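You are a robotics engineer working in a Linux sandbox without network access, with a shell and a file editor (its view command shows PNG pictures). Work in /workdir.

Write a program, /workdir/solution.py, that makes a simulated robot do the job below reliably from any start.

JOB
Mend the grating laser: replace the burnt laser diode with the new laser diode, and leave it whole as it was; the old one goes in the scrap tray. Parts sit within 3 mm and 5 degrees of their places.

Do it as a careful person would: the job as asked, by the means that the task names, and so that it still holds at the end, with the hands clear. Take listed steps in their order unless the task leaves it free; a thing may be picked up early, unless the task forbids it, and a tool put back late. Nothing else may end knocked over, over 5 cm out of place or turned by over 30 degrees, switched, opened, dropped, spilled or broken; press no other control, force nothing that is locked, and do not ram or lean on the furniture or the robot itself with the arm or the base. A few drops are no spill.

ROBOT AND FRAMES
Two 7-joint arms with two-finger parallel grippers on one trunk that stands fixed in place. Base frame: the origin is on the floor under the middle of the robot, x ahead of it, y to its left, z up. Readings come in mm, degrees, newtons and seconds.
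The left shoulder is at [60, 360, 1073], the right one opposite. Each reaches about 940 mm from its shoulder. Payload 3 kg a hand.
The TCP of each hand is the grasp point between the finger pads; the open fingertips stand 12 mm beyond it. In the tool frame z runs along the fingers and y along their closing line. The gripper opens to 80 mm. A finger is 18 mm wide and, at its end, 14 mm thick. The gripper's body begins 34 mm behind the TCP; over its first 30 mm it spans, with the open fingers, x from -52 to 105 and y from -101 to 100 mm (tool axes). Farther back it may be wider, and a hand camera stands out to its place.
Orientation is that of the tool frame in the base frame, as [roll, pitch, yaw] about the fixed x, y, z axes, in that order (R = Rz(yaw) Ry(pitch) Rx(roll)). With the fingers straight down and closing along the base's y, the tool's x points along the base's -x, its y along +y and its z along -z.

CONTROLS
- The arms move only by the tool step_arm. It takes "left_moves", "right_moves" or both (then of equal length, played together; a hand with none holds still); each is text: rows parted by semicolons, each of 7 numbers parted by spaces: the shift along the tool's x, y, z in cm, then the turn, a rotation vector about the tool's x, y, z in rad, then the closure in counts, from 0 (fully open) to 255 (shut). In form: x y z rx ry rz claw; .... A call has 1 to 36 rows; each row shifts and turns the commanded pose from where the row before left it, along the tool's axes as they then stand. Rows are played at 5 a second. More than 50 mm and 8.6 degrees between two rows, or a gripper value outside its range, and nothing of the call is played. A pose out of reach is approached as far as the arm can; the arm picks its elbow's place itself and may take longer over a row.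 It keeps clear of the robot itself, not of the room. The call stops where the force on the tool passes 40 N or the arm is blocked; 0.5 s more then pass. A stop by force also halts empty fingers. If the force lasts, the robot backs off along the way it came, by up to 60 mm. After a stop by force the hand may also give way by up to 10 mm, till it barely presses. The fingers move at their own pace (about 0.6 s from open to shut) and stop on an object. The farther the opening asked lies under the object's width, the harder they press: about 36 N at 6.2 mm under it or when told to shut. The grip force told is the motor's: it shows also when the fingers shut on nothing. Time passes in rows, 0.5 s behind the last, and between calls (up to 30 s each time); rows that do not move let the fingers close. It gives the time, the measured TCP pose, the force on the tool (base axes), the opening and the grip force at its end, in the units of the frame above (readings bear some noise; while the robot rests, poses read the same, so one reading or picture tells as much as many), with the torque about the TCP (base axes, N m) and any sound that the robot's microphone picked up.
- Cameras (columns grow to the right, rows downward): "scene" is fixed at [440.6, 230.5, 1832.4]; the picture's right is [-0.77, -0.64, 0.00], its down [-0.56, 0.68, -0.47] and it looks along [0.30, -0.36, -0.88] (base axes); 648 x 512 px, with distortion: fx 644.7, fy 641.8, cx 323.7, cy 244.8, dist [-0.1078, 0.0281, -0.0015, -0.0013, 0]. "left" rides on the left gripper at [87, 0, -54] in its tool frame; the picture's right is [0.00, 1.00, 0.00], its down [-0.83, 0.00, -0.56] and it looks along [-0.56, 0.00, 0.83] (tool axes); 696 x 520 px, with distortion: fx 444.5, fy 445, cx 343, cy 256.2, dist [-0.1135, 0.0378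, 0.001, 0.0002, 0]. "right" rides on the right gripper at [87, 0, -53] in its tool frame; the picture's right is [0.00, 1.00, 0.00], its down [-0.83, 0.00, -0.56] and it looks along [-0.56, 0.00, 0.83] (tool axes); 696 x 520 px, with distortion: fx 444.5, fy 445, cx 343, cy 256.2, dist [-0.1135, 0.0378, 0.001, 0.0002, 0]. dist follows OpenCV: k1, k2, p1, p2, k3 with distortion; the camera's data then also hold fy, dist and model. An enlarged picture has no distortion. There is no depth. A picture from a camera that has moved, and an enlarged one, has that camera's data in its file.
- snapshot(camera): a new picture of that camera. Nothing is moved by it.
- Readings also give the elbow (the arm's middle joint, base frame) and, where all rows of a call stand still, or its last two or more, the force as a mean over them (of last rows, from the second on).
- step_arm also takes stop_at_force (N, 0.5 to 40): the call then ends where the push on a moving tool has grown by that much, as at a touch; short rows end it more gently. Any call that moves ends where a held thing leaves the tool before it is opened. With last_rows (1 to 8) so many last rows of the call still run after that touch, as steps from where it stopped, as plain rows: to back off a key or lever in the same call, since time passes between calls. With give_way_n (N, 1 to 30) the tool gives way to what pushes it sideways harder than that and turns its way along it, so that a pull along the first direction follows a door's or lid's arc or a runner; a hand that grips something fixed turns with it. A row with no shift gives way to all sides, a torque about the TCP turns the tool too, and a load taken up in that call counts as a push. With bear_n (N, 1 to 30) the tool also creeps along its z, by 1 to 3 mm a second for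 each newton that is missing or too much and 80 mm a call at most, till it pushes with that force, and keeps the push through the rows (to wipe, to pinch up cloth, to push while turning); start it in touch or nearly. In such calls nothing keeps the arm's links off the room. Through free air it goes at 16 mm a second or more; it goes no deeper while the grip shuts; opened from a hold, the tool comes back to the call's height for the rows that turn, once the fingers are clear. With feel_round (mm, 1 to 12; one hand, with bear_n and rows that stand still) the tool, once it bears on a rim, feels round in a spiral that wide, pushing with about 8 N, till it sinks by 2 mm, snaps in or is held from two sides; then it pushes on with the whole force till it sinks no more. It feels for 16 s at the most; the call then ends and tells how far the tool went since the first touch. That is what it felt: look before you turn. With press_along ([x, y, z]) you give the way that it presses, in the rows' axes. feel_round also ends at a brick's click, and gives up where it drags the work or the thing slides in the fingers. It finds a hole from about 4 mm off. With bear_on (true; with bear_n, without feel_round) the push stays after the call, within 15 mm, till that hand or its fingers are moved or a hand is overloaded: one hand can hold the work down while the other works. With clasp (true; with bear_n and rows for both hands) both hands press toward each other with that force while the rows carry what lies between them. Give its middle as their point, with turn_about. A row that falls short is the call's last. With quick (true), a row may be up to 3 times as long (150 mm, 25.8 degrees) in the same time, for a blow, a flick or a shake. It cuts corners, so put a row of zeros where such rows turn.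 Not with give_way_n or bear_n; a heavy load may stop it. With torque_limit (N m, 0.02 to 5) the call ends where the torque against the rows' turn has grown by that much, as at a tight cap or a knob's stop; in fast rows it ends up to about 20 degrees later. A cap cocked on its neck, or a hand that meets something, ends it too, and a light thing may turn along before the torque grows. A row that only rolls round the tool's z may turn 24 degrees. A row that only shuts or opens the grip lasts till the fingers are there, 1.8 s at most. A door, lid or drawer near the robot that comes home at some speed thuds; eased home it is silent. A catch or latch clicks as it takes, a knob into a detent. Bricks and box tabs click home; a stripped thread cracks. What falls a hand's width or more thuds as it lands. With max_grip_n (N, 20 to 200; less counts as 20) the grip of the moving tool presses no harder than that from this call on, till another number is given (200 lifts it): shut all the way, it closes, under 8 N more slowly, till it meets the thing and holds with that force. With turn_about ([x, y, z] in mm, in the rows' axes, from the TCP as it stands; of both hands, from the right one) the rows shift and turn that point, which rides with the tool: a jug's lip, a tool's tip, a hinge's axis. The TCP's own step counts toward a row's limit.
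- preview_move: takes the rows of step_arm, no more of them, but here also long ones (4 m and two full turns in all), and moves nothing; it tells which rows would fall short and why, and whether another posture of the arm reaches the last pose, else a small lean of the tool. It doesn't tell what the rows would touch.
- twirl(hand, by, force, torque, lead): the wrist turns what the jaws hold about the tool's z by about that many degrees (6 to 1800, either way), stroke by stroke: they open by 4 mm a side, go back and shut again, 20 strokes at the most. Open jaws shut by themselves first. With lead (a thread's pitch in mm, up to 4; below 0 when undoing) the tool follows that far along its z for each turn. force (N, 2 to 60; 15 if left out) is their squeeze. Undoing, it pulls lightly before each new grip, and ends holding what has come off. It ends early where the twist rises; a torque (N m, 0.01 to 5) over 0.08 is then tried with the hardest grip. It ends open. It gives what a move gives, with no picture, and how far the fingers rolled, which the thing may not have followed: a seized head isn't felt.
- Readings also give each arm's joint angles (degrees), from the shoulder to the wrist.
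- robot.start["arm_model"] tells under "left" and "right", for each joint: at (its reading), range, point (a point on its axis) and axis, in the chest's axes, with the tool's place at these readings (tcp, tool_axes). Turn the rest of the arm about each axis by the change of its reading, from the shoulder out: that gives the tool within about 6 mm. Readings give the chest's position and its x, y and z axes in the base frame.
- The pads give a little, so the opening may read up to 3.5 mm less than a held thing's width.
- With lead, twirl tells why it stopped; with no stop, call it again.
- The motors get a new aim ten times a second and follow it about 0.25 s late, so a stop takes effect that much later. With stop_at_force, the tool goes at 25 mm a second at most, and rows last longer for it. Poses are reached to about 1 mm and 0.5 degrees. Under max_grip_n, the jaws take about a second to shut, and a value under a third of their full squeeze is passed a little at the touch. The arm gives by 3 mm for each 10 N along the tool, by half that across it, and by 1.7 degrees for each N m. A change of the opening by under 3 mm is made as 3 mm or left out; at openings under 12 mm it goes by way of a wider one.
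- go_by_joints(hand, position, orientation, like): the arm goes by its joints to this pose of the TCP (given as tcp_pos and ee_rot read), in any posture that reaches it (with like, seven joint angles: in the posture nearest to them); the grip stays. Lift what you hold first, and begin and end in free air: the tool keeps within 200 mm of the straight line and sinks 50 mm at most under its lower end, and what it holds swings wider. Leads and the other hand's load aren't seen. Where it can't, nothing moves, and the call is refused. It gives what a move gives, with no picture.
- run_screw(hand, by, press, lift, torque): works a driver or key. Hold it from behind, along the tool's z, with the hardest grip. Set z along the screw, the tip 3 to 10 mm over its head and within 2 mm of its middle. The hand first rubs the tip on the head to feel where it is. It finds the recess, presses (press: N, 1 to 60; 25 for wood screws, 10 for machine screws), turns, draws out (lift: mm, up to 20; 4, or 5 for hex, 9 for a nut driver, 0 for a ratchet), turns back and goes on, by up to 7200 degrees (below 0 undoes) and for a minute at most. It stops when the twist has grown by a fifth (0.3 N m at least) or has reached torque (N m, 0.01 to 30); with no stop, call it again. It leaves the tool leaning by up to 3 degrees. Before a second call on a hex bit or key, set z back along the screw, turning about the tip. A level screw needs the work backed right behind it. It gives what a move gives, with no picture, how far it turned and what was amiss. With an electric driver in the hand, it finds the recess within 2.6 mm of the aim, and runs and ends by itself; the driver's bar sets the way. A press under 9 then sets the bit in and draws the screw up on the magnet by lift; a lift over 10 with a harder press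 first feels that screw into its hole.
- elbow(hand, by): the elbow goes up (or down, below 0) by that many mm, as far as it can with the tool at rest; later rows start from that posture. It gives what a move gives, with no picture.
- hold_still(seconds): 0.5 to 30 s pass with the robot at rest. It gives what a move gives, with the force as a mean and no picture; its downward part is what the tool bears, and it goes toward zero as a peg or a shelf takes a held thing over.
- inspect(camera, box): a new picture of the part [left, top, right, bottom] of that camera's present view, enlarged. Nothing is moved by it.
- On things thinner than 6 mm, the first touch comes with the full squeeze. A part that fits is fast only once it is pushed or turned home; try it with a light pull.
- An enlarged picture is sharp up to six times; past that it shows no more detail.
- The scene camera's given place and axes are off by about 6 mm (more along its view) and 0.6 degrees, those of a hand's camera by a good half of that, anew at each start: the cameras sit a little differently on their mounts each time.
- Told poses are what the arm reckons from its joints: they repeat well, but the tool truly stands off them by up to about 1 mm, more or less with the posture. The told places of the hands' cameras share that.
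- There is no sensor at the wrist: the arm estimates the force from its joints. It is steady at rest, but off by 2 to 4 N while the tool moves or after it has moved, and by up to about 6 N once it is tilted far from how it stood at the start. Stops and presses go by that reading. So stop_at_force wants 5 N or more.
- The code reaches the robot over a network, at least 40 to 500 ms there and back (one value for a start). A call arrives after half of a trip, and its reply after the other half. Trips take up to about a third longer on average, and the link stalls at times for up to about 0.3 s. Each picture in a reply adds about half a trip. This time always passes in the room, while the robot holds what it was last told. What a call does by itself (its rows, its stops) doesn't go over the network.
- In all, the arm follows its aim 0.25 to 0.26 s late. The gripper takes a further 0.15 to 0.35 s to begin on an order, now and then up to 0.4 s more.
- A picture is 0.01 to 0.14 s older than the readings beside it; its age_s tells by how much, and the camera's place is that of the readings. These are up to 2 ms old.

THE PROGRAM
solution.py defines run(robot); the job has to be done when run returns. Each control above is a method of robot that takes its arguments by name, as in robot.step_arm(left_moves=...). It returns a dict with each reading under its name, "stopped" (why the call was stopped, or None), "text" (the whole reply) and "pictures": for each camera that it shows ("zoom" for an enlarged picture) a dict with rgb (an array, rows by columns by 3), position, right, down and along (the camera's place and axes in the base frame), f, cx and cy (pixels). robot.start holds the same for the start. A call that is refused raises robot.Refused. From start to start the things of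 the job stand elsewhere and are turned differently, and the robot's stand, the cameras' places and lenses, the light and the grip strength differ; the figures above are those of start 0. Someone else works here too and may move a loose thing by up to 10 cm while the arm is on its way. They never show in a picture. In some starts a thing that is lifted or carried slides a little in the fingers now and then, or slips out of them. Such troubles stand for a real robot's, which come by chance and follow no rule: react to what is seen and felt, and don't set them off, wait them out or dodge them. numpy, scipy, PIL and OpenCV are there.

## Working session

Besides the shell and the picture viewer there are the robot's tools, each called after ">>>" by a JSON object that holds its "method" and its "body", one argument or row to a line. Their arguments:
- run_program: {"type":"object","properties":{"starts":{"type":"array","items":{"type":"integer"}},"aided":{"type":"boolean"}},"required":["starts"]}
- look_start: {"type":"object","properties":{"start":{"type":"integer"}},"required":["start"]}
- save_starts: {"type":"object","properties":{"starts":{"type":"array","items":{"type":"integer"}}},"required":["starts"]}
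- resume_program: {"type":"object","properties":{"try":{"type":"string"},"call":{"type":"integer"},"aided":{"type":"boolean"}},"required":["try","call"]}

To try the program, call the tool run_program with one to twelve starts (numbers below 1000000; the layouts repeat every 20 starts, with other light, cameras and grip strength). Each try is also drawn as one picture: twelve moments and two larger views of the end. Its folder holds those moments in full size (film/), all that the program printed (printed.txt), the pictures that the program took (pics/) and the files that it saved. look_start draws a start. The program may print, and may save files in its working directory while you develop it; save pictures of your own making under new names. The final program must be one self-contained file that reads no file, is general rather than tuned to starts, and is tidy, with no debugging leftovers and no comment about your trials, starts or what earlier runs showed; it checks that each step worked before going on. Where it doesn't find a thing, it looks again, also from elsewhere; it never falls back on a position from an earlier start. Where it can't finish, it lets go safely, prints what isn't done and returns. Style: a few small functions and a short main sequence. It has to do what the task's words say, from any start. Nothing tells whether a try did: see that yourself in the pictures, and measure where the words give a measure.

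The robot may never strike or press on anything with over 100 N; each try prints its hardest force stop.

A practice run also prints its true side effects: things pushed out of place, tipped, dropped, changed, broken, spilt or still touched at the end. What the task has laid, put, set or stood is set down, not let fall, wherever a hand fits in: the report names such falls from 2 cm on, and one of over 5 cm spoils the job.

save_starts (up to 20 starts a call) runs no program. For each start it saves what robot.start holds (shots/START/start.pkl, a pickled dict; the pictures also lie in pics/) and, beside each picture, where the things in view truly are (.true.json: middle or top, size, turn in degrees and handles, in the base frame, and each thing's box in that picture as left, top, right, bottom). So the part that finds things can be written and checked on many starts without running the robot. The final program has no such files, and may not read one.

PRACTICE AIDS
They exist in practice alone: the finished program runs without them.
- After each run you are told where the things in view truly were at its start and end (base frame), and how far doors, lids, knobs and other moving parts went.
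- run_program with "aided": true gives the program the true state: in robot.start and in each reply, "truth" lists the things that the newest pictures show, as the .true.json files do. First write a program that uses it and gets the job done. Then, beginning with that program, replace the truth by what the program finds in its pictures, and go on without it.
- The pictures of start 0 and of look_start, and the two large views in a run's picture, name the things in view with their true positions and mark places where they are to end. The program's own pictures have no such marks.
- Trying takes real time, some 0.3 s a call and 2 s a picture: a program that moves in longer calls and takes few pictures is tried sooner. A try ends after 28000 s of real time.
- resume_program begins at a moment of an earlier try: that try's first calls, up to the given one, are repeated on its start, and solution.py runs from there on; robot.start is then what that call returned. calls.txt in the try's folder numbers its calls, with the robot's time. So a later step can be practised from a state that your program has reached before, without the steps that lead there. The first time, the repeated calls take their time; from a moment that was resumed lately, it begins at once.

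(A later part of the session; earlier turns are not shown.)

```bash
cd /workdir; ls; wc -l src/*.py dev/*.py; cat build.sh; cat src/a_vision.py
```

```text
build.sh
dev
pics
runs
shots
solution.py
src
start0
  239 src/a_vision.py
   51 src/b_things.py
  154 src/c_arm.py
  155 src/d_bench.py
  282 src/e_job.py
   92 dev/base.py
   23 dev/colstat.py
   51 dev/debug.py
   15 dev/mont.py
   42 dev/offplan.py
   11 dev/showlog.py
   16 dev/util.py
   35 dev/vis.py
 1166 total
#!/bin/bash
cd /workdir
if [ "$1" = final ]; then cat src/[a-e]_*.py | grep -v '#D$' > solution.py
else cat src/[a-e]_*.py dev/debug.py > solution.py; [ -n "$1" ] && cat "$1" >> solution.py; fi
python3 -m py_compile solution.py; wc -l solution.py
"""Mend the grating laser: hood off, burnt diode into the scrap tray, new diode in, hood on.

Lengths are mm and angles degrees. A pose is a 4 x 4 matrix. A station is a hand's pose as
[x, y, z, yaw, lean, tilt]: all angles zero is fingers down with the camera towards the robot,
and a positive lean lowers the camera.
"""
import copy

import cv2
import numpy as np
from numpy.linalg import inv, norm
from scipy.spatial.transform import Rotation


class Trouble(Exception):
    """A step did not work out."""


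# ---------------------------------------------------------------- geometry

def pose(place=(0, 0, 0), yaw=0, pitch=0, roll=0):
    T = np.eye(4)
    T[:3, :3] = Rotation.from_euler('ZYX', [yaw, pitch, roll], degrees=True).as_matrix()
    T[:3, 3] = place
    return T


def apply(T, points):
    return np.asarray(points, float) @ T[:3, :3].T + T[:3, 3]


def nudge(T, motion):
    """T shifted along, and turned on the spot about, the base's x, y and z."""
    N = pose(T[:3, 3] + motion[:3], *motion[:2:-1])
    N[:3, :3] = N[:3, :3] @ T[:3, :3]
    return N


def turned(T, yaw):
    return nudge(T, np.array([0, 0, 0, 0, 0, yaw]))


def apart(A, B):
    """Distance and angle between two poses."""
    return norm(A[:3, 3] - B[:3, 3]), np.degrees(Rotation.from_matrix((inv(A) @ B)[:3, :3]).magnitude())


def tool(station):
    return pose(station[:3], station[3], -station[4], station[5]) @ np.diag([-1, 1, -1, 1])


def raised(station, by):
    return station + np.array([0, 0, by, 0, 0, 0])


def between(a, b, step=25):
    """Stations from a (left out) to b, a row apart."""
    return np.linspace(a, b, int(max(norm((b - a)[:3]) / step, norm((b - a)[3:]) / 6)) + 2)[1:]


def grid(*axes):
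    return np.stack(np.meshgrid(*axes, indexing='ij'), -1).reshape(-1, len(axes)).astype(float)


def prism(x, y, z, cut=0.):
    """Corners of a box whose upright edges are chamfered."""
    inset = np.array([cut, -cut])
    return np.vstack([grid(x + inset, y, z), grid(x, y + inset, z)])


def lathe(*rings):
    """Points of a round body, from (radius, z) pairs."""
    angle = np.arange(32) * np.pi / 16
    return np.vstack([np.stack([r * np.cos(angle), r * np.sin(angle), 0 * angle + z], 1) for r, z in rings])


def shell(boxes, step=5):
    """Points on the faces of boxes, each given as its x, y and z ranges."""
    points = [grid(*[np.linspace(a, b, int((b - a) / step) + 2) for a, b in box]) for box in boxes]
    return np.vstack([p[(p[:, :, None] == box).any((1, 2))] for p, box in zip(points, boxes)])


def gap(T, boxes, points):
    """Least distance from boxes at pose T to points; negative where a point is inside."""
    local = (points - T[:3, 3]) @ T[:3, :3]
    local = local[((local > boxes[..., 0].min(0) - 25) & (local < boxes[..., 1].max(0) + 25)).all(1), None]
    out = np.maximum(boxes[..., 0] - local, local - boxes[..., 1])
    return (norm(np.maximum(out, 0), axis=2) + np.minimum(out.max(2), 0)).min(initial=25)


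def lowest(T, boxes):
    return T[2, 3] + (boxes * T[2, :3, None]).min(2).sum(1).min()


# ---------------------------------------------------------------- pictures

# Ranges of log(red / green), log(blue / green) and log brightness, relative to the bare bench.
COLOURS = {
    'teal': ((-9, -.3), (-.3, .4), (-9, 9)),
    'blue': ((-9, -.15), (.45, 9), (-9, 9)),
    'red': ((.55, 9), (-.15, 9), (-9, 9)),
    'copper': ((.33, 9), (-9, -.2), (-9, 9)),
    'brass': ((.1, .5), (-9, -.35), (-9, 9)),
    'black': ((-.3, .35), (-.4, .4), (-9, -.45)),
}


class Picture:
    """An undistorted picture with its camera."""

    def __init__(self, data, white=None, offset=(0, 0, 0)):
        self.K = np.array([[data['f'], 0, data['cx']], [0, data.get('fy', data['f']), data['cy']], [0, 0, 1]])
        self.axes = np.array([data['right'], data['down'], data['along']])
        self.place = data['position'] + np.dot(offset, self.axes)
        self.lens = np.array(data.get('dist', [0] * 5), float)
        self.rgb = cv2.undistort(data['rgb'], self.K, self.lens).astype(np.float32)
        self.size = np.array(self.rgb.shape[1::-1])
        log = np.log(cv2.GaussianBlur(self.rgb, (0, 0), .8) + 6)
        self.tone = np.stack([log[..., 0] - log[..., 1], log[..., 2] - log[..., 1], log.mean(2)], -1)
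        self.white = np.median(self.tone, (0, 1)) if white is None else white
        self.masks = {}

    def within(self, T):
        """The same picture with its camera told in the frame T."""
        pic = copy.copy(self)
        pic.place, pic.axes = apply(inv(T), self.place), self.axes @ T[:3, :3]
        return pic

    def project(self, points):
        v = (points - self.place) @ self.axes.T @ self.K.T
        return v[..., :2] / np.maximum(v[..., 2:], 1)

    def scale(self, point):
        return self.K[0, 0] / norm(point - self.place)

    def mask(self, colour):
        if colour not in self.masks:
            low, high = np.transpose(COLOURS[colour]) + self.white
            self.masks[colour] = ((self.tone > low) & (self.tone < high)).all(2).astype(np.float32)
        return self.masks[colour]

    def at(self, image, points, outside=0):
        """The image's values where the points show."""
        uv = np.round(self.project(points)).astype(int)
        seen = np.clip(uv, 0, self.size - 1)
        return np.where((seen == uv).all(-1), image[seen[..., 1], seen[..., 0]], outside)


def sample(image, uv):
    return cv2.remap(image, uv.astype(np.float32), None, cv2.INTER_LINEAR, borderMode=cv2.BORDER_REPLICATE)


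def outline(pic, model, T):
    """Yield colour, model points and outward normals along the silhouette of each convex part."""
    pixels = [pic.project(apply(T, points)).astype(np.float32) for _, points in model]
    hulls = [cv2.convexHull(uv, returnPoints=False)[:, 0] for uv in pixels]
    for i, (colour, points) in enumerate(model):
        ring = np.append(hulls[i], hulls[i][0])
        step = np.diff(pixels[i][ring], axis=0)
        length = np.append(0, norm(step, axis=1).cumsum())
        at = np.linspace(0, length[-1], int(np.clip(length[-1] / 3, 8, 200)), endpoint=False) + .1
        edge = np.clip(np.searchsorted(length, at) - 1, 0, len(step) - 1)
        own = np.stack([np.interp(at, length, c) for c in points[ring].T], 1)
        normal = step[edge][:, ::-1] * [1, -1] / np.maximum(np.diff(length)[edge, None], 1e-6)
        uv = pic.project(apply(T, own))
        keep = ((uv > 4) & (uv < pic.size - 5)).all(1)
        for j, (other, _) in enumerate(model):
            if j != i and other == colour:
                keep &= [cv2.pointPolygonTest(pixels[j][hulls[j]], tuple(q), False) < 0 for q in uv + 3 * normal]
        if keep.any():
            yield colour, own[keep], normal[keep]


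def match(pic, model, T, reach):
    """Seek each outline point's edge within `reach` pixels. Give rows of model point, pixel and
    normal, and the number of points tried."""
    rows, count = [np.zeros((0, 7))], 0
    offsets = np.arange(-reach - 4, reach + 5)
    for colour, own, normal in outline(pic, model, T):
        lines = pic.project(apply(T, own))[:, None] + offsets[:, None] * normal[:, None]
        rgb, mask = sample(pic.rgb, lines), sample(pic.mask(colour), lines)
        slope = norm(rgb[:, 2:] - rgb[:, :-2], axis=2)
        inner, outer = mask[:, 1:-7] + mask[:, 2:-6], mask[:, 7:-1] + mask[:, 8:]
        sharp = slope[:, 3:-3] > 6 + .1 * rgb[:, 4:-4].mean(2)
        worth = np.where(inner - outer > .8, 1, .2 * sharp * (inner > 1))
        score = worth * slope[:, 3:-3] / (1 + np.abs(offsets[4:-4]) / reach)
        best = score.argmax(1)
        weight = np.take_along_axis(slope, best[:, None] + np.arange(1, 6), 1) ** 2 + 1e-6
        pixel = lines[np.arange(len(own)), best + 4] + normal * (weight @ np.arange(-2, 3) / weight.sum(1))[:, None]
        rows.append(np.hstack([own, pixel, normal])[score.max(1) > 0])
        count += len(own)
    return np.vstack(rows), count


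def fit(pic, model, seed, play, reach=5.):
    """Fit a model's outline to the picture; `play` is the seed's doubt along and about x, y and z.
    Give the share of the outline that lies on edges, and the pose."""
    def misses(q):
        uv = pic.project(apply(nudge(seed, q * play), rows[:, :3]))
        return ((uv - rows[:, 3:5]) * rows[:, 5:]).sum(1) / scale

    scale, q = pic.scale(seed[:3, 3]), np.zeros(6)
    for mm in np.geomspace(reach, .4, 8):
        rows, count = match(pic, model, nudge(seed, q * play), int(mm * scale + 3))
        if len(rows) < 12:
            return 0, seed
        for _ in range(2):
            miss = misses(q)
            slope = np.array([misses(q + d) - miss for d in 1e-3 * np.eye(6)]) / 1e-3
            weight = (.04 + .3 / scale) ** -2 / len(rows) / (1 + (miss / (mm / 3 + .5 / scale)) ** 2) ** 2
            q = q - np.linalg.solve(slope * weight @ slope.T + np.eye(6), slope * weight @ miss + q)
    return np.sum(np.abs(misses(q)) < .25 + 1 / scale) / max(count, 40), nudge(seed, q * play)


def likeness(pic, model, T, shifts):
    """For each shift of T, how well the model's colours fill its outline and stop at it."""
    score = 0
    for colour, points in model:
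        centre, spokes = points.mean(0), points[::1 + len(points) // 20] - points.mean(0)
        for size, weight in ((.5, .5), (.85, 1), (1.3, -1)):
            score += weight * pic.at(pic.mask(colour), apply(T, centre + size * spokes) + shifts[:, None]).mean(1)
    return score


def guesses(pic, model, rest, count=3):
    """The likeliest poses of a model that is at rest like `rest`, but anywhere and turned anyhow."""
    colour, points = model[0]
    step, middle = np.ptp(points, axis=0).min() / 8, apply(rest, points.mean(0))
    cells = grid(np.arange(400, 1050, step), np.arange(-650, 650, step), middle[2:])
    cells = cells[pic.at(cv2.blur(pic.mask(colour), (5, 5)), cells) > .5]
    cells = cells[::1 + len(cells) // 3000]
    starts = [pose(yaw=yaw) @ pose(-middle) @ rest for yaw in range(0, 360, 12)]
    scores = np.array([likeness(pic, model, T, cells) for T in starts])
    for _ in range(count):
        if scores.max(initial=0) < .5:
            return
        turn, cell = np.unravel_index(scores.argmax(), scores.shape)
        yield pose(cells[cell]) @ starts[turn]
        scores[:, norm(cells - cells[cell], axis=1) < 6 * step] = 0
```

```bash
cd /workdir; cat src/b_things.py src/c_arm.py
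```

```text
# ---------------------------------------------------------------- things

class Thing:
    """`model` is its coloured convex parts, `boxes` its bulk, `rests` the poses in which it may lie
    relative to the bench top, and `play` the doubt of such a pose."""

    def __init__(self, name, model, boxes, rests=(np.eye(4),), play=(8, 8, 2, 0, 0, 10)):
        self.name, self.model, self.rests, self.play = name, model, rests, np.array(play)
        self.boxes = np.array(boxes, float)
        self.points = shell(self.boxes)
        self.pose = None


PLATE = 30  # heights above the bench
LEDGE = 24
TRAY_FLOOR = 4
SOCKET = pose((-30, 0, 58.7))  # a seated diode in the laser's frame
LYING = pose((0, 0, 8), 0, 90)  # a diode on the bench, its pin towards -x


def make_diode(name, colour):
    body, pin = lathe((8, -12.5), (8, 11.1), (7, 12.4)), lathe((4.5, -12.5), (4.5, -21.6), (3.5, -22.6))
    return Thing(name, [('brass', pin), (colour, body)], [[(-8, 8), (-8, 8), (-22.5, 12.5)]],
                 [pose((0, 0, z)) @ LYING for z in (0, PLATE)], (5, 5, 2, 0, 0, 10))


def make_hood():
    handle = np.vstack([prism((-25.5, 25.5), (-6.8, 6.8), (57, 75.5), 1.5), prism((-24, 24), (-5.3, 5.3), (77,))])
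    return Thing('hood', [('teal', prism((-63.6, 63.6), (-39.6, 39.6), (0, 56.8), .4)), ('black', handle)],
                 [[(-64, 64), (-40, 40), (0, 57)], [(-26, 26), (-7, 7), (57, 77)]],
                 [pose((0, 0, z)) for z in (0, LEDGE)], (8, 8, 12, 2, 2, 10))


def make_laser():
    barrel = lathe((5.4, -16), (5.4, -9))[:, ::-1] + (0, 0, 37.2)
    mount = apply(pose((35.7, 5.2, 0), 45), prism((-5.9, 5.9), (-10.9, 10.9), (30, 50)))
    return Thing('laser', [('copper', prism((-44, -16), (-14, 14), (30, 46), 2)), ('black', barrel), ('black', mount)],
                 [[(-66, 66), (-42, 42), (0, 24)], [(-60, 60), (-36, 36), (24, 30)], [(-44, -16), (-14, 14), (30, 46)],
                  [(-16, -9), (-6, 6), (30, 43)], [(23, 52), (-7, 20), (30, 50)]])


def make_tray():
    return Thing('scrap tray', [('red', prism((-45, 45), (-35, 35), (1, 21), 5))],
                 [[(x - 2, x + 2), (-35, 35), (0, 22)] for x in (-43, 43)] +
                 [[(-45, 45), (y - 2, y + 2), (0, 22)] for y in (-33, 33)])


def make_holder():
    return Thing('diode holder', [('black', prism((-19, 19), (-36, 36), (0, 18), 2))], [[(-19, 19), (-36, 36), (0, 18)]])


# ---------------------------------------------------------------- arms

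PAD = np.array([(10.4, -1.5, 8.6), (10.4, 9.2, 8.6), (10.4, 9.3, -5.4), (-7, -.15, -6.5), (-7, 8.2, -6.5),
                (-4.3, -1.2, 7), (-.3, -1.6, 8.6)])  # a finger pad's outline, y from its gripping face
HAND = np.array([[(-21, 21), (-102, 102), (-50, -34)], [(-32, 32), (-102, 102), (-105, -50)],
                 [(-53, -19), (-17, 17), (-82, -44)], [(73, 97), (-14, 14), (-82, -48)],
                 [(25, 110), (-14, 14), (-100, -63)], [(-52, 46), (-82, 82), (-147, -105)],
                 [(-48, 48), (-48, 48), (-260, -147)]], float)
REACH = 712  # from the shoulder to the wrist


def fingers(opening):
    return np.array([[(-9, 9), sorted((s * opening / 2, s * (opening / 2 + thick))), z]
                     for s in (-1, 1) for thick, z in ((15, (-6, 12)), (21, (-18, -6)), (27, (-34, -18)))], float)


def tip_height(lean):
    """Height of the TCP when the fingertips are just clear of a surface."""
    return 12 * np.cos(np.radians(lean)) + 9 * abs(np.sin(np.radians(lean))) + 1


class Arm:
    def __init__(self, robot, side):
        self.robot, self.side, self.sign = robot, side, 1 if side == 'left' else -1
        self.shoulder = np.add(robot.start['chest position'], robot.start['arm_model'][side]['point'][0])
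        self.load = self.grip = self.white = None  # grip: the load's pose in the tool frame
        self.opening, self.offset = 80, np.zeros(3)
        self.read(robot.start)

    def read(self, reply):
        self.T = pose(reply[self.side + '_tcp_pos'], *reply[self.side + '_ee_rot'][::-1])
        self.station, self.width = self.station_of(self.T), reply[self.side + '_grip_width']

    def station_of(self, T):
        yaw, pitch, tilt = Rotation.from_matrix(T[:3, :3] * [-1, 1, -1]).as_euler('ZYX', degrees=True)
        middle = -72 * self.sign  # of the wrist's range
        return np.array([*T[:3, 3], (yaw - middle + 180) % 360 - 180 + middle, -pitch, tilt])

    def wrist(self, T):
        towards = apply(inv(T), self.shoulder)[:2]
        return apply(T, [*(88 * towards / norm(towards)), -207])

    def slack(self, station):
        """How far the station lies inside the arm's reach and its wrist's range."""
        span = max(norm(self.wrist(tool(raised(station, z))) - self.shoulder) for z in (0, 50))
        out = station[:2] - self.shoulder[:2]
        twist = self.sign * (np.degrees(np.arctan2(out[1], out[0])) - station[3])
        outwards = station[4] * np.cos(np.radians(twist))
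        return min(REACH - span, span - 360 - 2 * outwards, 2 * (twist + 100), 2 * (200 - twist))

    def within_reach(self, station):
        while norm(self.wrist(tool(station)) - self.shoulder) > REACH:
            station = station + np.append(self.shoulder - station[:3], [0, 0, 0]) * [.01, .01, 0, 0, 0, 0]
        return station

    def rows(self, stations):
        poses = [self.T] + [tool(s) for s in stations]
        steps = [inv(a) @ b for a, b in zip(poses, poses[1:])]
        return [[*(d[:3, 3] / 10), *Rotation.from_matrix(d[:3, :3]).as_rotvec()] for d in steps]

    def moves(self, rows):
        claw = round(255 * (1 - self.opening / 80))
        return {self.side + '_moves': '; '.join(' '.join(f'{v:.5f}' for v in row) + f' {claw}' for row in rows)}

    def can_follow(self, path):
        rows = self.rows(path[::-1 - len(path) // 36][::-1])
        return 'every row is in reach' in self.robot.preview_move(**self.moves(rows))['text']

    def play(self, rows, **options):
        for i in range(0, len(rows), 36):
            reply = self.robot.step_arm(**self.moves(rows[i:i + 36]), **options)
            self.read(reply)
            if self.load and self.width < 9:
                lost, self.load = self.load, None
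                raise Trouble(f'the {lost.name} left the fingers')
            if reply['stopped']:
                break
        return reply

    def follow(self, path, step=25, **options):
        legs = [between(a, b, step) for a, b in zip([self.station, *path], path)]
        return self.play(self.rows(np.vstack(legs)), **options)

    def move(self, *path, step=25):
        """Go through free air, and settle on the last station."""
        for _ in range(3):
            stopped = self.follow([*path, path[-1], path[-1]], step)['stopped']
            distance, angle = apart(self.T, tool(path[-1]))
            if stopped or (distance < .6 and angle < .4):
                break
            path = path[-1:]
        if stopped or distance > 4 or angle > 3:
            raise Trouble(f'the {self.side} hand did not get through: {stopped or "out of reach"}')

    def touch(self, station, force=7):
        """Go slowly to the station or until something is met; give the height above the station."""
        self.follow([station], 2.5, stop_at_force=force)
        return self.station[2] - station[2]

    def set_opening(self, opening):
        self.opening = opening
        self.play([[0] * 6])

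    def release(self):
        """Open a little and rise clear."""
        self.load = None
        self.set_opening(min(self.width + 9, 80))
        self.follow([self.within_reach(raised(self.station, 45))], 10)

    def picture(self):
        return Picture(self.robot.snapshot(camera=self.side)['pictures'][self.side], self.white, self.offset)

    def enlarged(self, pic, points):
        """A picture enlarged to the points, or pic itself where they already fill it."""
        uv = pic.project(points)
        half = max(58, .6 * np.ptp(uv[:, 0]) + 10, .8 * np.ptp(uv[:, 1]) + 14) * np.array([1, .75])
        if half[0] > 270:
            return pic
        middle = (uv.min(0) + uv.max(0)) / 2
        middle -= (middle - pic.K[:2, 2]) * -pic.lens[0] * (norm(middle - pic.K[:2, 2]) / pic.K[0, 0]) ** 2
        middle = np.clip(middle, half, pic.size - half)
        box = [int(v) for v in (*(middle - half), *(middle + half))]
        close = Picture(self.robot.inspect(camera=self.side, box=box)['pictures']['zoom'], pic.white, self.offset)
        points = grid(range(20, close.size[0], 20), range(20, close.size[1], 20), [1]) @ inv(close.K).T @ close.axes
        points = close.place + 100 * points
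        gain = np.median(close.at(close.tone[..., 2], points) - pic.at(pic.tone[..., 2], points))
        close.white = pic.white + (0, 0, gain)
        return close

    def calibrate(self):
        """Learn the bench's colour, and the camera's true place from where it shows the open pads."""
        self.white, self.offset = None, np.zeros(3)
        pic = self.picture()
        self.white, pic = pic.white, pic.within(self.T)
        model = [('black', (PAD + (0, self.width / 2, 0)) * (1, s, 1)) for s in (-1, 1)]
        shifts = grid(*[np.arange(-12, 13, 1.5)] * 3)
        seed = pose(shifts[likeness(pic, model, np.eye(4), shifts).argmax()])
        share, T = fit(pic, model, seed, np.array([5, 5, 5, 0, 0, 0]), 3)
        note('pads', self.side, f'{share:.2f}', -T[:3, 3]) #D
        if share < .6:
            raise Trouble(f'the {self.side} camera does not show its finger pads')
        self.offset = pic.axes @ -T[:3, 3]

    def measure_grip(self):
        """See how the load sits between the pads, in which it can only slide and swivel."""
        pic = self.picture()
        close = self.enlarged(pic, apply(self.T @ self.grip, self.load.points))
        share, grip = fit(close.within(self.T), self.load.model, self.grip, np.array([3, 0, 3, 0, 4, 0]))
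        note('grip', self.load.name, f'{share:.2f}', show(inv(self.grip) @ grip), shot=(close, self.load, self.T @ grip)) #D
        if share < .3:
            raise Trouble(f'the {self.load.name} is not seen in the hand')
        self.grip = grip
```

```bash
cd /workdir; cat src/d_bench.py src/e_job.py
```

```text
# ---------------------------------------------------------------- the bench: looking and planning

class Bench:
    """What is known of the work, and the two arms."""

    def __init__(self, robot):
        self.arms = [Arm(robot, 'right'), Arm(robot, 'left')]
        self.hood, self.laser, self.tray, self.holder = make_hood(), make_laser(), make_tray(), make_holder()
        self.burnt, self.new = make_diode('burnt diode', 'black'), make_diode('new diode', 'brass')
        self.things = [self.hood, self.laser, self.tray, self.holder, self.burnt, self.new]
        self.centre = np.array([700., 0, 870])  # where to look first; corrected once the hood is seen
        self.views, self.clutter = [], np.zeros((0, 3))
        self.seat = None  # the hood's pose in the laser's frame, and the arm that measured it
        self.tried = []

    @property
    def height(self):
        return self.centre[2]

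    def other(self, arm):
        return self.arms[arm is self.arms[0]]

    def lookout(self, arm, overhead=False):
        offset = (-90, 60 * arm.sign, 260, -15 * arm.sign, 0) if overhead else (-210, 230 * arm.sign, 330, -42 * arm.sign, 8)
        return arm.within_reach(np.array([*(self.centre + offset[:3]), *offset[3:], 0]))

    def park(self, *arms):
        for arm in arms or sorted(self.arms, key=lambda a: -a.station[2]):
            if apart(arm.T, tool(self.lookout(arm)))[0] > 3:
                self.travel(arm, self.lookout(arm), 80)

    def look(self, arm, thing, pic=None):
        """Find the thing with this arm's camera from where it is."""
        pic = pic or arm.picture()
        seeds = [] if thing.pose is None else [thing.pose]
        for rest in thing.rests:
            seeds += guesses(pic, thing.model, pose((0, 0, self.height)) @ rest)
        reach = max(4, np.ptp(thing.points) / 12)
        rough = sorted((fit(pic, thing.model, seed, thing.play, reach) for seed in seeds), key=lambda f: -f[0])
        seen = []
        for share, T in rough:
            if share < .25 or len(seen) == 3 or any(apart(T, S)[0] < 3 for S in seen):
                continue
            seen.append(T)
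            close = arm.enlarged(pic, apply(T, np.vstack([p for _, p in thing.model])))
            rough_share = share #D
            share, T = fit(close, thing.model, T, thing.play, 3)
            note('look', arm.side, thing.name, f'{rough_share:.2f} {share:.2f}', show(T), shot=(close, thing, T)) #D
            if share > .45:
                if thing is self.hood and thing.pose is not None and apart(T, thing.pose)[1] > 90:
                    T = T @ pose(yaw=180)
                thing.pose = T
                return True
        note('look', arm.side, thing.name, 'NOT SEEN', [round(f[0], 2) for f in rough], shot=(pic, thing, None)) #D
        return False

    def search(self, thing, arms=None):
        """Find the thing from the lookouts, else from overhead; give the arm that saw it."""
        for overhead in (False, True):
            for arm in arms or self.arms:
                self.park()
                if overhead:
                    self.travel(arm, self.lookout(arm, True), 80)
                if self.look(arm, thing):
                    return arm
        raise Trouble(f'the {thing.name} is nowhere to be seen')

    def backdrop(self):
        """Keep-out slope behind the work, where the leaflet leans."""
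        foot = 15 + max([self.centre[0] + 100] + [apply(t.pose, t.points)[:, 0].max() for t in self.things
                                                  if t.pose is not None and t is not self.hood])
        y, z = grid(np.arange(-500, 500, 12), np.arange(0, 270, 12)).T
        return np.stack([foot + .7 * z, self.centre[1] + y, self.height + z], 1)

    def obstacles(self, arm, *skip):
        """Points of everything that this arm's hand must keep clear of."""
        other = self.other(arm)
        points = [self.clutter, self.backdrop(), apply(other.T, shell(HAND, 10)),
                  apply(other.T, shell(fingers(other.width)))]
        return np.vstack(points + [apply(t.pose, t.points) for t in self.things
                                   if t.pose is not None and t not in (arm.load, *skip)])

    def room(self, arm, station, opening, points, load=None, grip=None):
        """Least clearance of the hand and its load at a station. The fingers get by with less."""
        T, tips = tool(station), fingers(opening)
        rooms = [gap(T, HAND, points), lowest(T, HAND) - self.height,
                 2 * gap(T, tips, points[points[:, 2] > lowest(T, tips)]) + 3,
                 norm(points - arm.wrist(T), axis=1).min() - 60, arm.wrist(T)[2] - 60 - self.height]
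        if load:
            rooms.append(gap(T @ grip, load.boxes, points[points[:, 2] > lowest(T @ grip, load.boxes)]) + 3)
        return min(rooms)

    def best(self, arm, places, grip, opening, points, load=None):
        """Of places, given as (pose, cost), the easiest for a thing in this grip: (ease, station, pose)."""
        found = (-99, None, None)
        for T, cost in places:
            station = arm.station_of(T @ inv(grip))
            cost += norm((station - arm.station)[:4]) / 500
            ease = min(arm.slack(station) / 2, 14) - cost
            if ease > found[0] and abs(station[5]) < 20:
                ease = min(ease, self.room(arm, station, opening, points, load, grip) - cost)
                found = max(found, (ease, station, T), key=lambda f: f[0])
        return found

    def plan(self, thing, grips, starts, goals):
        """The easiest way to take a thing from one of `starts` to one of `goals`, or None.
        Grips are (pose, opening, cost); a way is (arm, grip, opening, station, start)."""
        ways = []
        for arm in self.arms:
            points, free = self.obstacles(arm, thing), self.obstacles(arm, thing, self.goal_of(thing))
            for grip, opening, cost in grips:
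                ease, station, start = self.best(arm, starts, grip, opening, points)
                if ease > 0:
                    ease = min(ease, self.best(arm, goals, grip, opening, free, thing)[0])
                if ease > 0:
                    failed = sum(a is arm and norm(s - station) < 12 for a, s in self.tried)
                    ways.append((ease - cost - 4 * failed, arm, grip, opening, station, start))
        for way in sorted(ways, key=lambda w: -w[0])[:8]:
            note('way', thing.name, way[1].side, f'{way[0]:.1f}', way[4], way[3], len(ways)) #D
            if way[1].can_follow(self.route(way[1], raised(way[4], 50), 80) + [way[4]]):
                return way[1:]

    def goal_of(self, thing):
        return None if thing is self.burnt else self.laser

    def route(self, arm, goal, opening):
        """The lowest clear way to a station: up, across and down."""
        points = self.obstacles(arm)
        for rise in range(0, 241, 15):
            top = min(arm.station[2], goal[2]) + rise
            ends = [raised(s, max(top - s[2], 0)) for s in (arm.station, goal)]
            path = [arm.within_reach(s) for s in (ends[0], *between(*ends))]
            if all(lowest(tool(s), fingers(opening)) > self.height + 15 and
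                   self.room(arm, s, opening, points, arm.load, arm.grip) > 14 and
                   (not arm.load or lowest(tool(s) @ arm.grip, arm.load.boxes) > self.height + 15) for s in path):
                break
        return path + [goal]

    def travel(self, arm, goal, opening=None):
        path = self.route(arm, goal, opening or arm.width)
        if opening is not None:
            arm.move(path[0])
            arm.opening = opening
        arm.move(*path)

    def roughness(self, T, radius):
        """How far from bare the bench looks round T, in the view that shows it best."""
        points = apply(T, grid(*[np.linspace(-r, r, 25) for r in radius], [0]))
        return min(pic.at(edges, points, 9).max() for pic, edges in self.views)

    def bare_spots(self, xs, ys, radius, count):
        spots = [pose((x, y, self.height)) for x, y in grid(xs, ys)]
        return sorted(((T, 40 * self.roughness(T, radius)) for T in spots), key=lambda s: s[1])[:count]


# ---------------------------------------------------------------- handling

def grip_from(rest, surface, along, yaw, lean):
    """The grip that a hand gets on a thing at pose `rest` with its fingertips just above `surface`."""
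    return inv(tool([along, 0, surface + tip_height(lean), yaw, lean, 0])) @ rest


HOOD_GRIPS = [(grip_from(np.eye(4), 59, 0, yaw, lean), 32, abs(lean) / 20)
              for yaw in (0, 180) for lean in (-40, -30, -15, 0, 15, 25, 32)]
# Slanted grips serve both a lying and an upright diode.
SLANTED_GRIPS = [(grip_from(LYING, .5, 5, 0, -lean), 25, abs(lean - 46) / 4) for lean in (40, 46, 52)]
FLAT_GRIPS = [(grip_from(LYING, .5, along, yaw, lean), opening, cost + abs(lean) / 20)
              for yaw, along, opening, cost in ((0, 0, 25, 0), (180, 0, 25, 0), (90, -5, 44, 3), (270, -5, 44, 3))
              for lean in (-45, -30, -15, 0, 15, 26)]


def all_round(T, cost=0):
    return [(turned(T, yaw), cost) for yaw in range(0, 360, 15)]


def standing(T):
    return T[2, 2] > .9


def ways_to_face(bench, thing):
    """Poses as which a thing may be taken: a lying diode lines up as the fingers close."""
    if thing is bench.hood:
        return [(thing.pose, 0)]
    if standing(thing.pose):
        return all_round(thing.pose)
    return [(turned(thing.pose, yaw), abs(yaw) / 5) for yaw in (0, -15, 15)]


def approach(bench, thing, grips, goals):
    """Bring a hand over the thing as last seen from close by; None where no grip suits."""
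    for _ in range(4):
        way = bench.plan(thing, grips, ways_to_face(bench, thing), goals)
        if not way:
            return None
        arm, grip, opening, station, start = way
        bench.park(bench.other(arm))
        bench.travel(arm, raised(station, 60), 80)
        before = thing.pose
        if not bench.look(arm, thing):
            bench.tried.append((arm, station))
            bench.search(thing)
        elif apart(before, thing.pose)[0] < 8 and apart(before, thing.pose)[1] < 10:
            return arm, grip, opening, arm.station_of(thing.pose @ inv(before) @ start @ inv(grip))
    raise Trouble(f'the {thing.name} does not stay where it was seen')


def take(bench, thing, grips, goals):
    """Close a hand on the thing in a grip that suits one of the goals; give the arm, or None."""
    way = approach(bench, thing, grips, goals)
    if not way:
        return None
    arm, grip, opening, station = way
    arm.set_opening(opening)
    arm.move(raised(station, 22))
    short = arm.touch(station)
    if 1 < short < 3.5:
        arm.follow([raised(arm.station, 1)])
    if short < 3.5:
        arm.set_opening(0)
    note('take', thing.name, f'short {short:.1f} width {arm.width}') #D
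    if short >= 3.5 or not 10 < arm.width < opening - 4:
        bench.tried.append((arm, station))
        arm.release()
        raise Trouble(f'the fingers missed the {thing.name}')
    arm.load, arm.grip = thing, grip @ pose(inv(tool(station) @ grip)[:3, :3] @ (station - arm.station)[:3])
    return arm


def carry(bench, arm, goals, above):
    """Bring the load over the easiest goal, see how it sits in the hand, and give that goal."""
    points = bench.obstacles(arm, bench.goal_of(arm.load))
    ease, station, goal = bench.best(arm, goals, arm.grip, arm.width + 9, points, arm.load)
    note('carry', arm.load.name, f'{ease:.1f}', station) #D
    if ease < -4:
        raise Trouble(f'there is no room to put the {arm.load.name}')
    bench.travel(arm, raised(station, above))
    arm.measure_grip()
    return goal


def lay(bench, arm, goals):
    """Set the load down on one of the goals and let go."""
    thing = arm.load
    station = arm.station_of(carry(bench, arm, goals, 30) @ inv(arm.grip))
    arm.move(raised(station, 9))
    short = arm.touch(raised(station, -7), 6)
    note('lay', thing.name, f'short {short:.1f}') #D
    if not 1 < short < 13:
        arm.follow([raised(station, 30)], 10)
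        raise Trouble(f'the {thing.name} finds no footing there')
    thing.pose = arm.T @ arm.grip
    arm.release()


def hood_spots(bench):
    x, y = bench.laser.pose[:2, 3]
    spots = bench.bare_spots(x + np.arange(-45, 16, 15), y + np.outer((-1, 1), (210, 230, 250)).ravel(), (55, 75), 6)
    return [(turned(T @ pose(yaw=heading(bench.hood.pose)), yaw), cost + abs(yaw) / 20)
            for T, cost in spots for yaw in (0, -25, 25)]


def heading(T):
    return np.degrees(np.arctan2(-T[0, 1], T[1, 1]))


def diode_spots(bench):
    """Bare places beside the tray."""
    x, y = bench.tray.pose[:2, 3]
    spots = bench.bare_spots(x + np.arange(-45, 16, 20), y + np.arange(-240, 241, 30), (35, 35), 10)
    return [place for T, cost in spots for place in all_round(T @ LYING, cost)]


def regrip_spots(bench):
    """Those of the bare places from which the new diode can be taken in a slanted grip."""
    grip, opening, _ = SLANTED_GRIPS[1]
    near = [(arm, bench.obstacles(arm, bench.new)) for arm in bench.arms]
    rated = [(T, max(bench.best(arm, [(T, cost)], grip, opening, points)[0] for arm, points in near))
             for T, cost in diode_spots(bench)]
    return [(T, max(0, 6 - ease)) for T, ease in rated if ease > 2]


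def tray_spots(bench):
    return [place for x, y in ((0, 0), (-12, 0), (12, 0)) for pitch, z in ((90, 8), (65, 14))
            for place in all_round(bench.tray.pose @ pose((x, y, TRAY_FLOOR + z), 0, pitch), (90 - pitch) / 6)]


def in_tray(bench, diode):
    return (np.abs(apply(inv(bench.tray.pose), diode.pose[:3, 3])) < (42, 32, 24)).all()


def hold_down(bench, arm):
    """Press the laser on the bench with shut fingertips beside the diode's block."""
    spots = [(bench.laser.pose @ tool([x, y, PLATE + tip_height(lean), yaw, lean, 0]), abs(x + 40) / 12)
             for x, y in ((-53, 0), (-42, -26), (-28, -26), (-14, -24), (0, -18), (4, 0), (0, 18), (-14, 24), (-28, 26))
             for yaw in range(0, 360, 15) for lean in (-40, -25, 20, 32)]
    ease, station, _ = bench.best(arm, spots, np.eye(4), 0, bench.obstacles(arm))
    note('hold', arm.side, f'{ease:.1f}', station) #D
    if ease < -2:
        raise Trouble('there is no room to hold the laser down')
    bench.travel(arm, raised(station, 45), 0)
    arm.move(raised(station, 12))
    if abs(arm.touch(raised(station, -8)) - 7) > 5:
        raise Trouble('the fingertips missed the laser')
    arm.play([[0] * 6] * 8, bear_n=24, bear_on=True, press_along=list(-arm.T[2, :3]))


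def pull_out(bench, arm):
    helper = bench.other(arm)
    hold_down(bench, helper)
    stopped = arm.follow([raised(arm.station, 26)], 2.5)['stopped']
    helper.follow([helper.within_reach(raised(helper.station, 45))], 10)
    if stopped:
        raise Trouble(f'the burnt diode does not come out: {stopped}')
    bench.park(helper)


# ---------------------------------------------------------------- the job

def survey(bench):
    bench.park()
    for arm in bench.arms:
        arm.calibrate()
    bench.search(bench.hood)
    bench.centre = bench.hood.pose[:3, 3] - (50, 0, LEDGE)
    bench.laser.pose = bench.hood.pose @ pose((0, 0, -LEDGE))
    bench.park()
    cells = bench.centre + grid(range(-300, 300, 6), range(-500, 500, 6), [12])
    for arm in bench.arms:
        pic = arm.picture()
        smooth = cv2.GaussianBlur(pic.tone, (0, 0), 1.5)
        bench.views.append((pic, norm(cv2.morphologyEx(smooth, cv2.MORPH_GRADIENT, np.ones((3, 3))), axis=2)))
        bench.clutter = np.vstack([bench.clutter, cells[pic.at(pic.mask('blue'), cells) > 0] + (0, 0, 12)])
        for thing in (bench.tray, bench.holder, bench.new):
            if thing.pose is None:
                bench.look(arm, thing, pic)
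    if bench.tray.pose is None:
        bench.search(bench.tray)


def open_laser(bench):
    hood, laser = bench.hood, bench.laser
    if apart(hood.pose, laser.pose)[0] < 150:
        spots = hood_spots(bench)
        arm = take(bench, hood, HOOD_GRIPS, spots)
        if not arm:
            raise Trouble('the hood is out of reach')
        arm.measure_grip()
        if bench.seat is None:
            bench.seat = arm.T @ arm.grip
        arm.follow([raised(arm.station, 12)], 3)
        arm.move(raised(arm.station, 48))
        lay(bench, arm, spots)
    bench.watcher = bench.search(laser)
    bench.seat_on_laser = inv(laser.pose) @ bench.seat
    bench.burnt.pose = laser.pose @ SOCKET
    note('seat', show(bench.seat_on_laser)) #D


def scrap_burnt_diode(bench):
    diode = bench.burnt
    bench.search(bench.tray)
    bench.search(diode)
    if not in_tray(bench, diode):
        seated = standing(diode.pose)
        arm = take(bench, diode, SLANTED_GRIPS if seated else FLAT_GRIPS, tray_spots(bench))
        if not arm:
            raise Trouble('the burnt diode is out of reach')
        if seated:
            pull_out(bench, arm)
        lay(bench, arm, tray_spots(bench))
        if not bench.look(arm, diode):
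            bench.search(diode)
    if not in_tray(bench, diode):
        raise Trouble('the burnt diode is not in the tray')


def fit_new_diode(bench):
    diode, laser = bench.new, bench.laser
    bench.search(laser)
    bench.search(diode)
    arm = take(bench, diode, SLANTED_GRIPS, all_round(laser.pose @ SOCKET))
    if not arm:
        spots = regrip_spots(bench)
        arm = take(bench, diode, FLAT_GRIPS, spots)
        if not arm:
            raise Trouble('the new diode is out of reach')
        arm.move(raised(arm.station, 20))
        lay(bench, arm, spots)
        bench.search(diode)
        arm = take(bench, diode, SLANTED_GRIPS, all_round(laser.pose @ SOCKET))
        if not arm:
            raise Trouble('the new diode cannot be taken aslant')
    arm.move(raised(arm.station, 20))
    socket = inv(laser.pose) @ carry(bench, arm, all_round(laser.pose @ SOCKET), 45)
    if not bench.look(arm, laser):
        raise Trouble('the socket is not seen')
    station = arm.station_of(laser.pose @ socket @ inv(arm.grip))
    arm.move(raised(station, 15))
    short = arm.touch(station, 6)
    reply = arm.play([[0] * 6] * 10, bear_n=28, feel_round=4, press_along=list(-arm.T[2, :3]))
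    note('insert', f'short {short:.1f} end {arm.station[2] - station[2]:.1f}', arm.station - station, reply['text'][-300:]) #D
    diode.pose = arm.T @ arm.grip
    arm.release()
    bench.search(diode)
    note('seated', show(inv(laser.pose) @ diode.pose)) #D


def close_laser(bench):
    hood, laser = bench.hood, bench.laser
    bench.search(laser, [bench.watcher])
    bench.search(hood)
    seat = laser.pose @ bench.seat_on_laser
    bench.new.pose = laser.pose @ SOCKET
    arm = take(bench, hood, HOOD_GRIPS, [(seat, 0)])
    if not arm:
        raise Trouble('the hood is out of reach')
    arm.move(raised(arm.station, 20))
    carry(bench, arm, [(seat, 0)], 62)
    station = arm.station_of(seat @ inv(arm.grip))
    arm.move(raised(station, 62))
    arm.move(raised(station, 12))
    short = arm.touch(raised(station, -4), 6) - 4
    note('close', f'short {short:.1f}') #D
    hood.pose = arm.T @ arm.grip
    arm.release()
    bench.search(hood)
    note('closed', show(inv(seat) @ hood.pose)) #D


def run(robot):
    bench = Bench(robot)
    for step in (survey, open_laser, scrap_burnt_diode, fit_new_diode, close_laser):
        note('STEP', step.__name__) #D
        step(bench)
    bench.park()
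```

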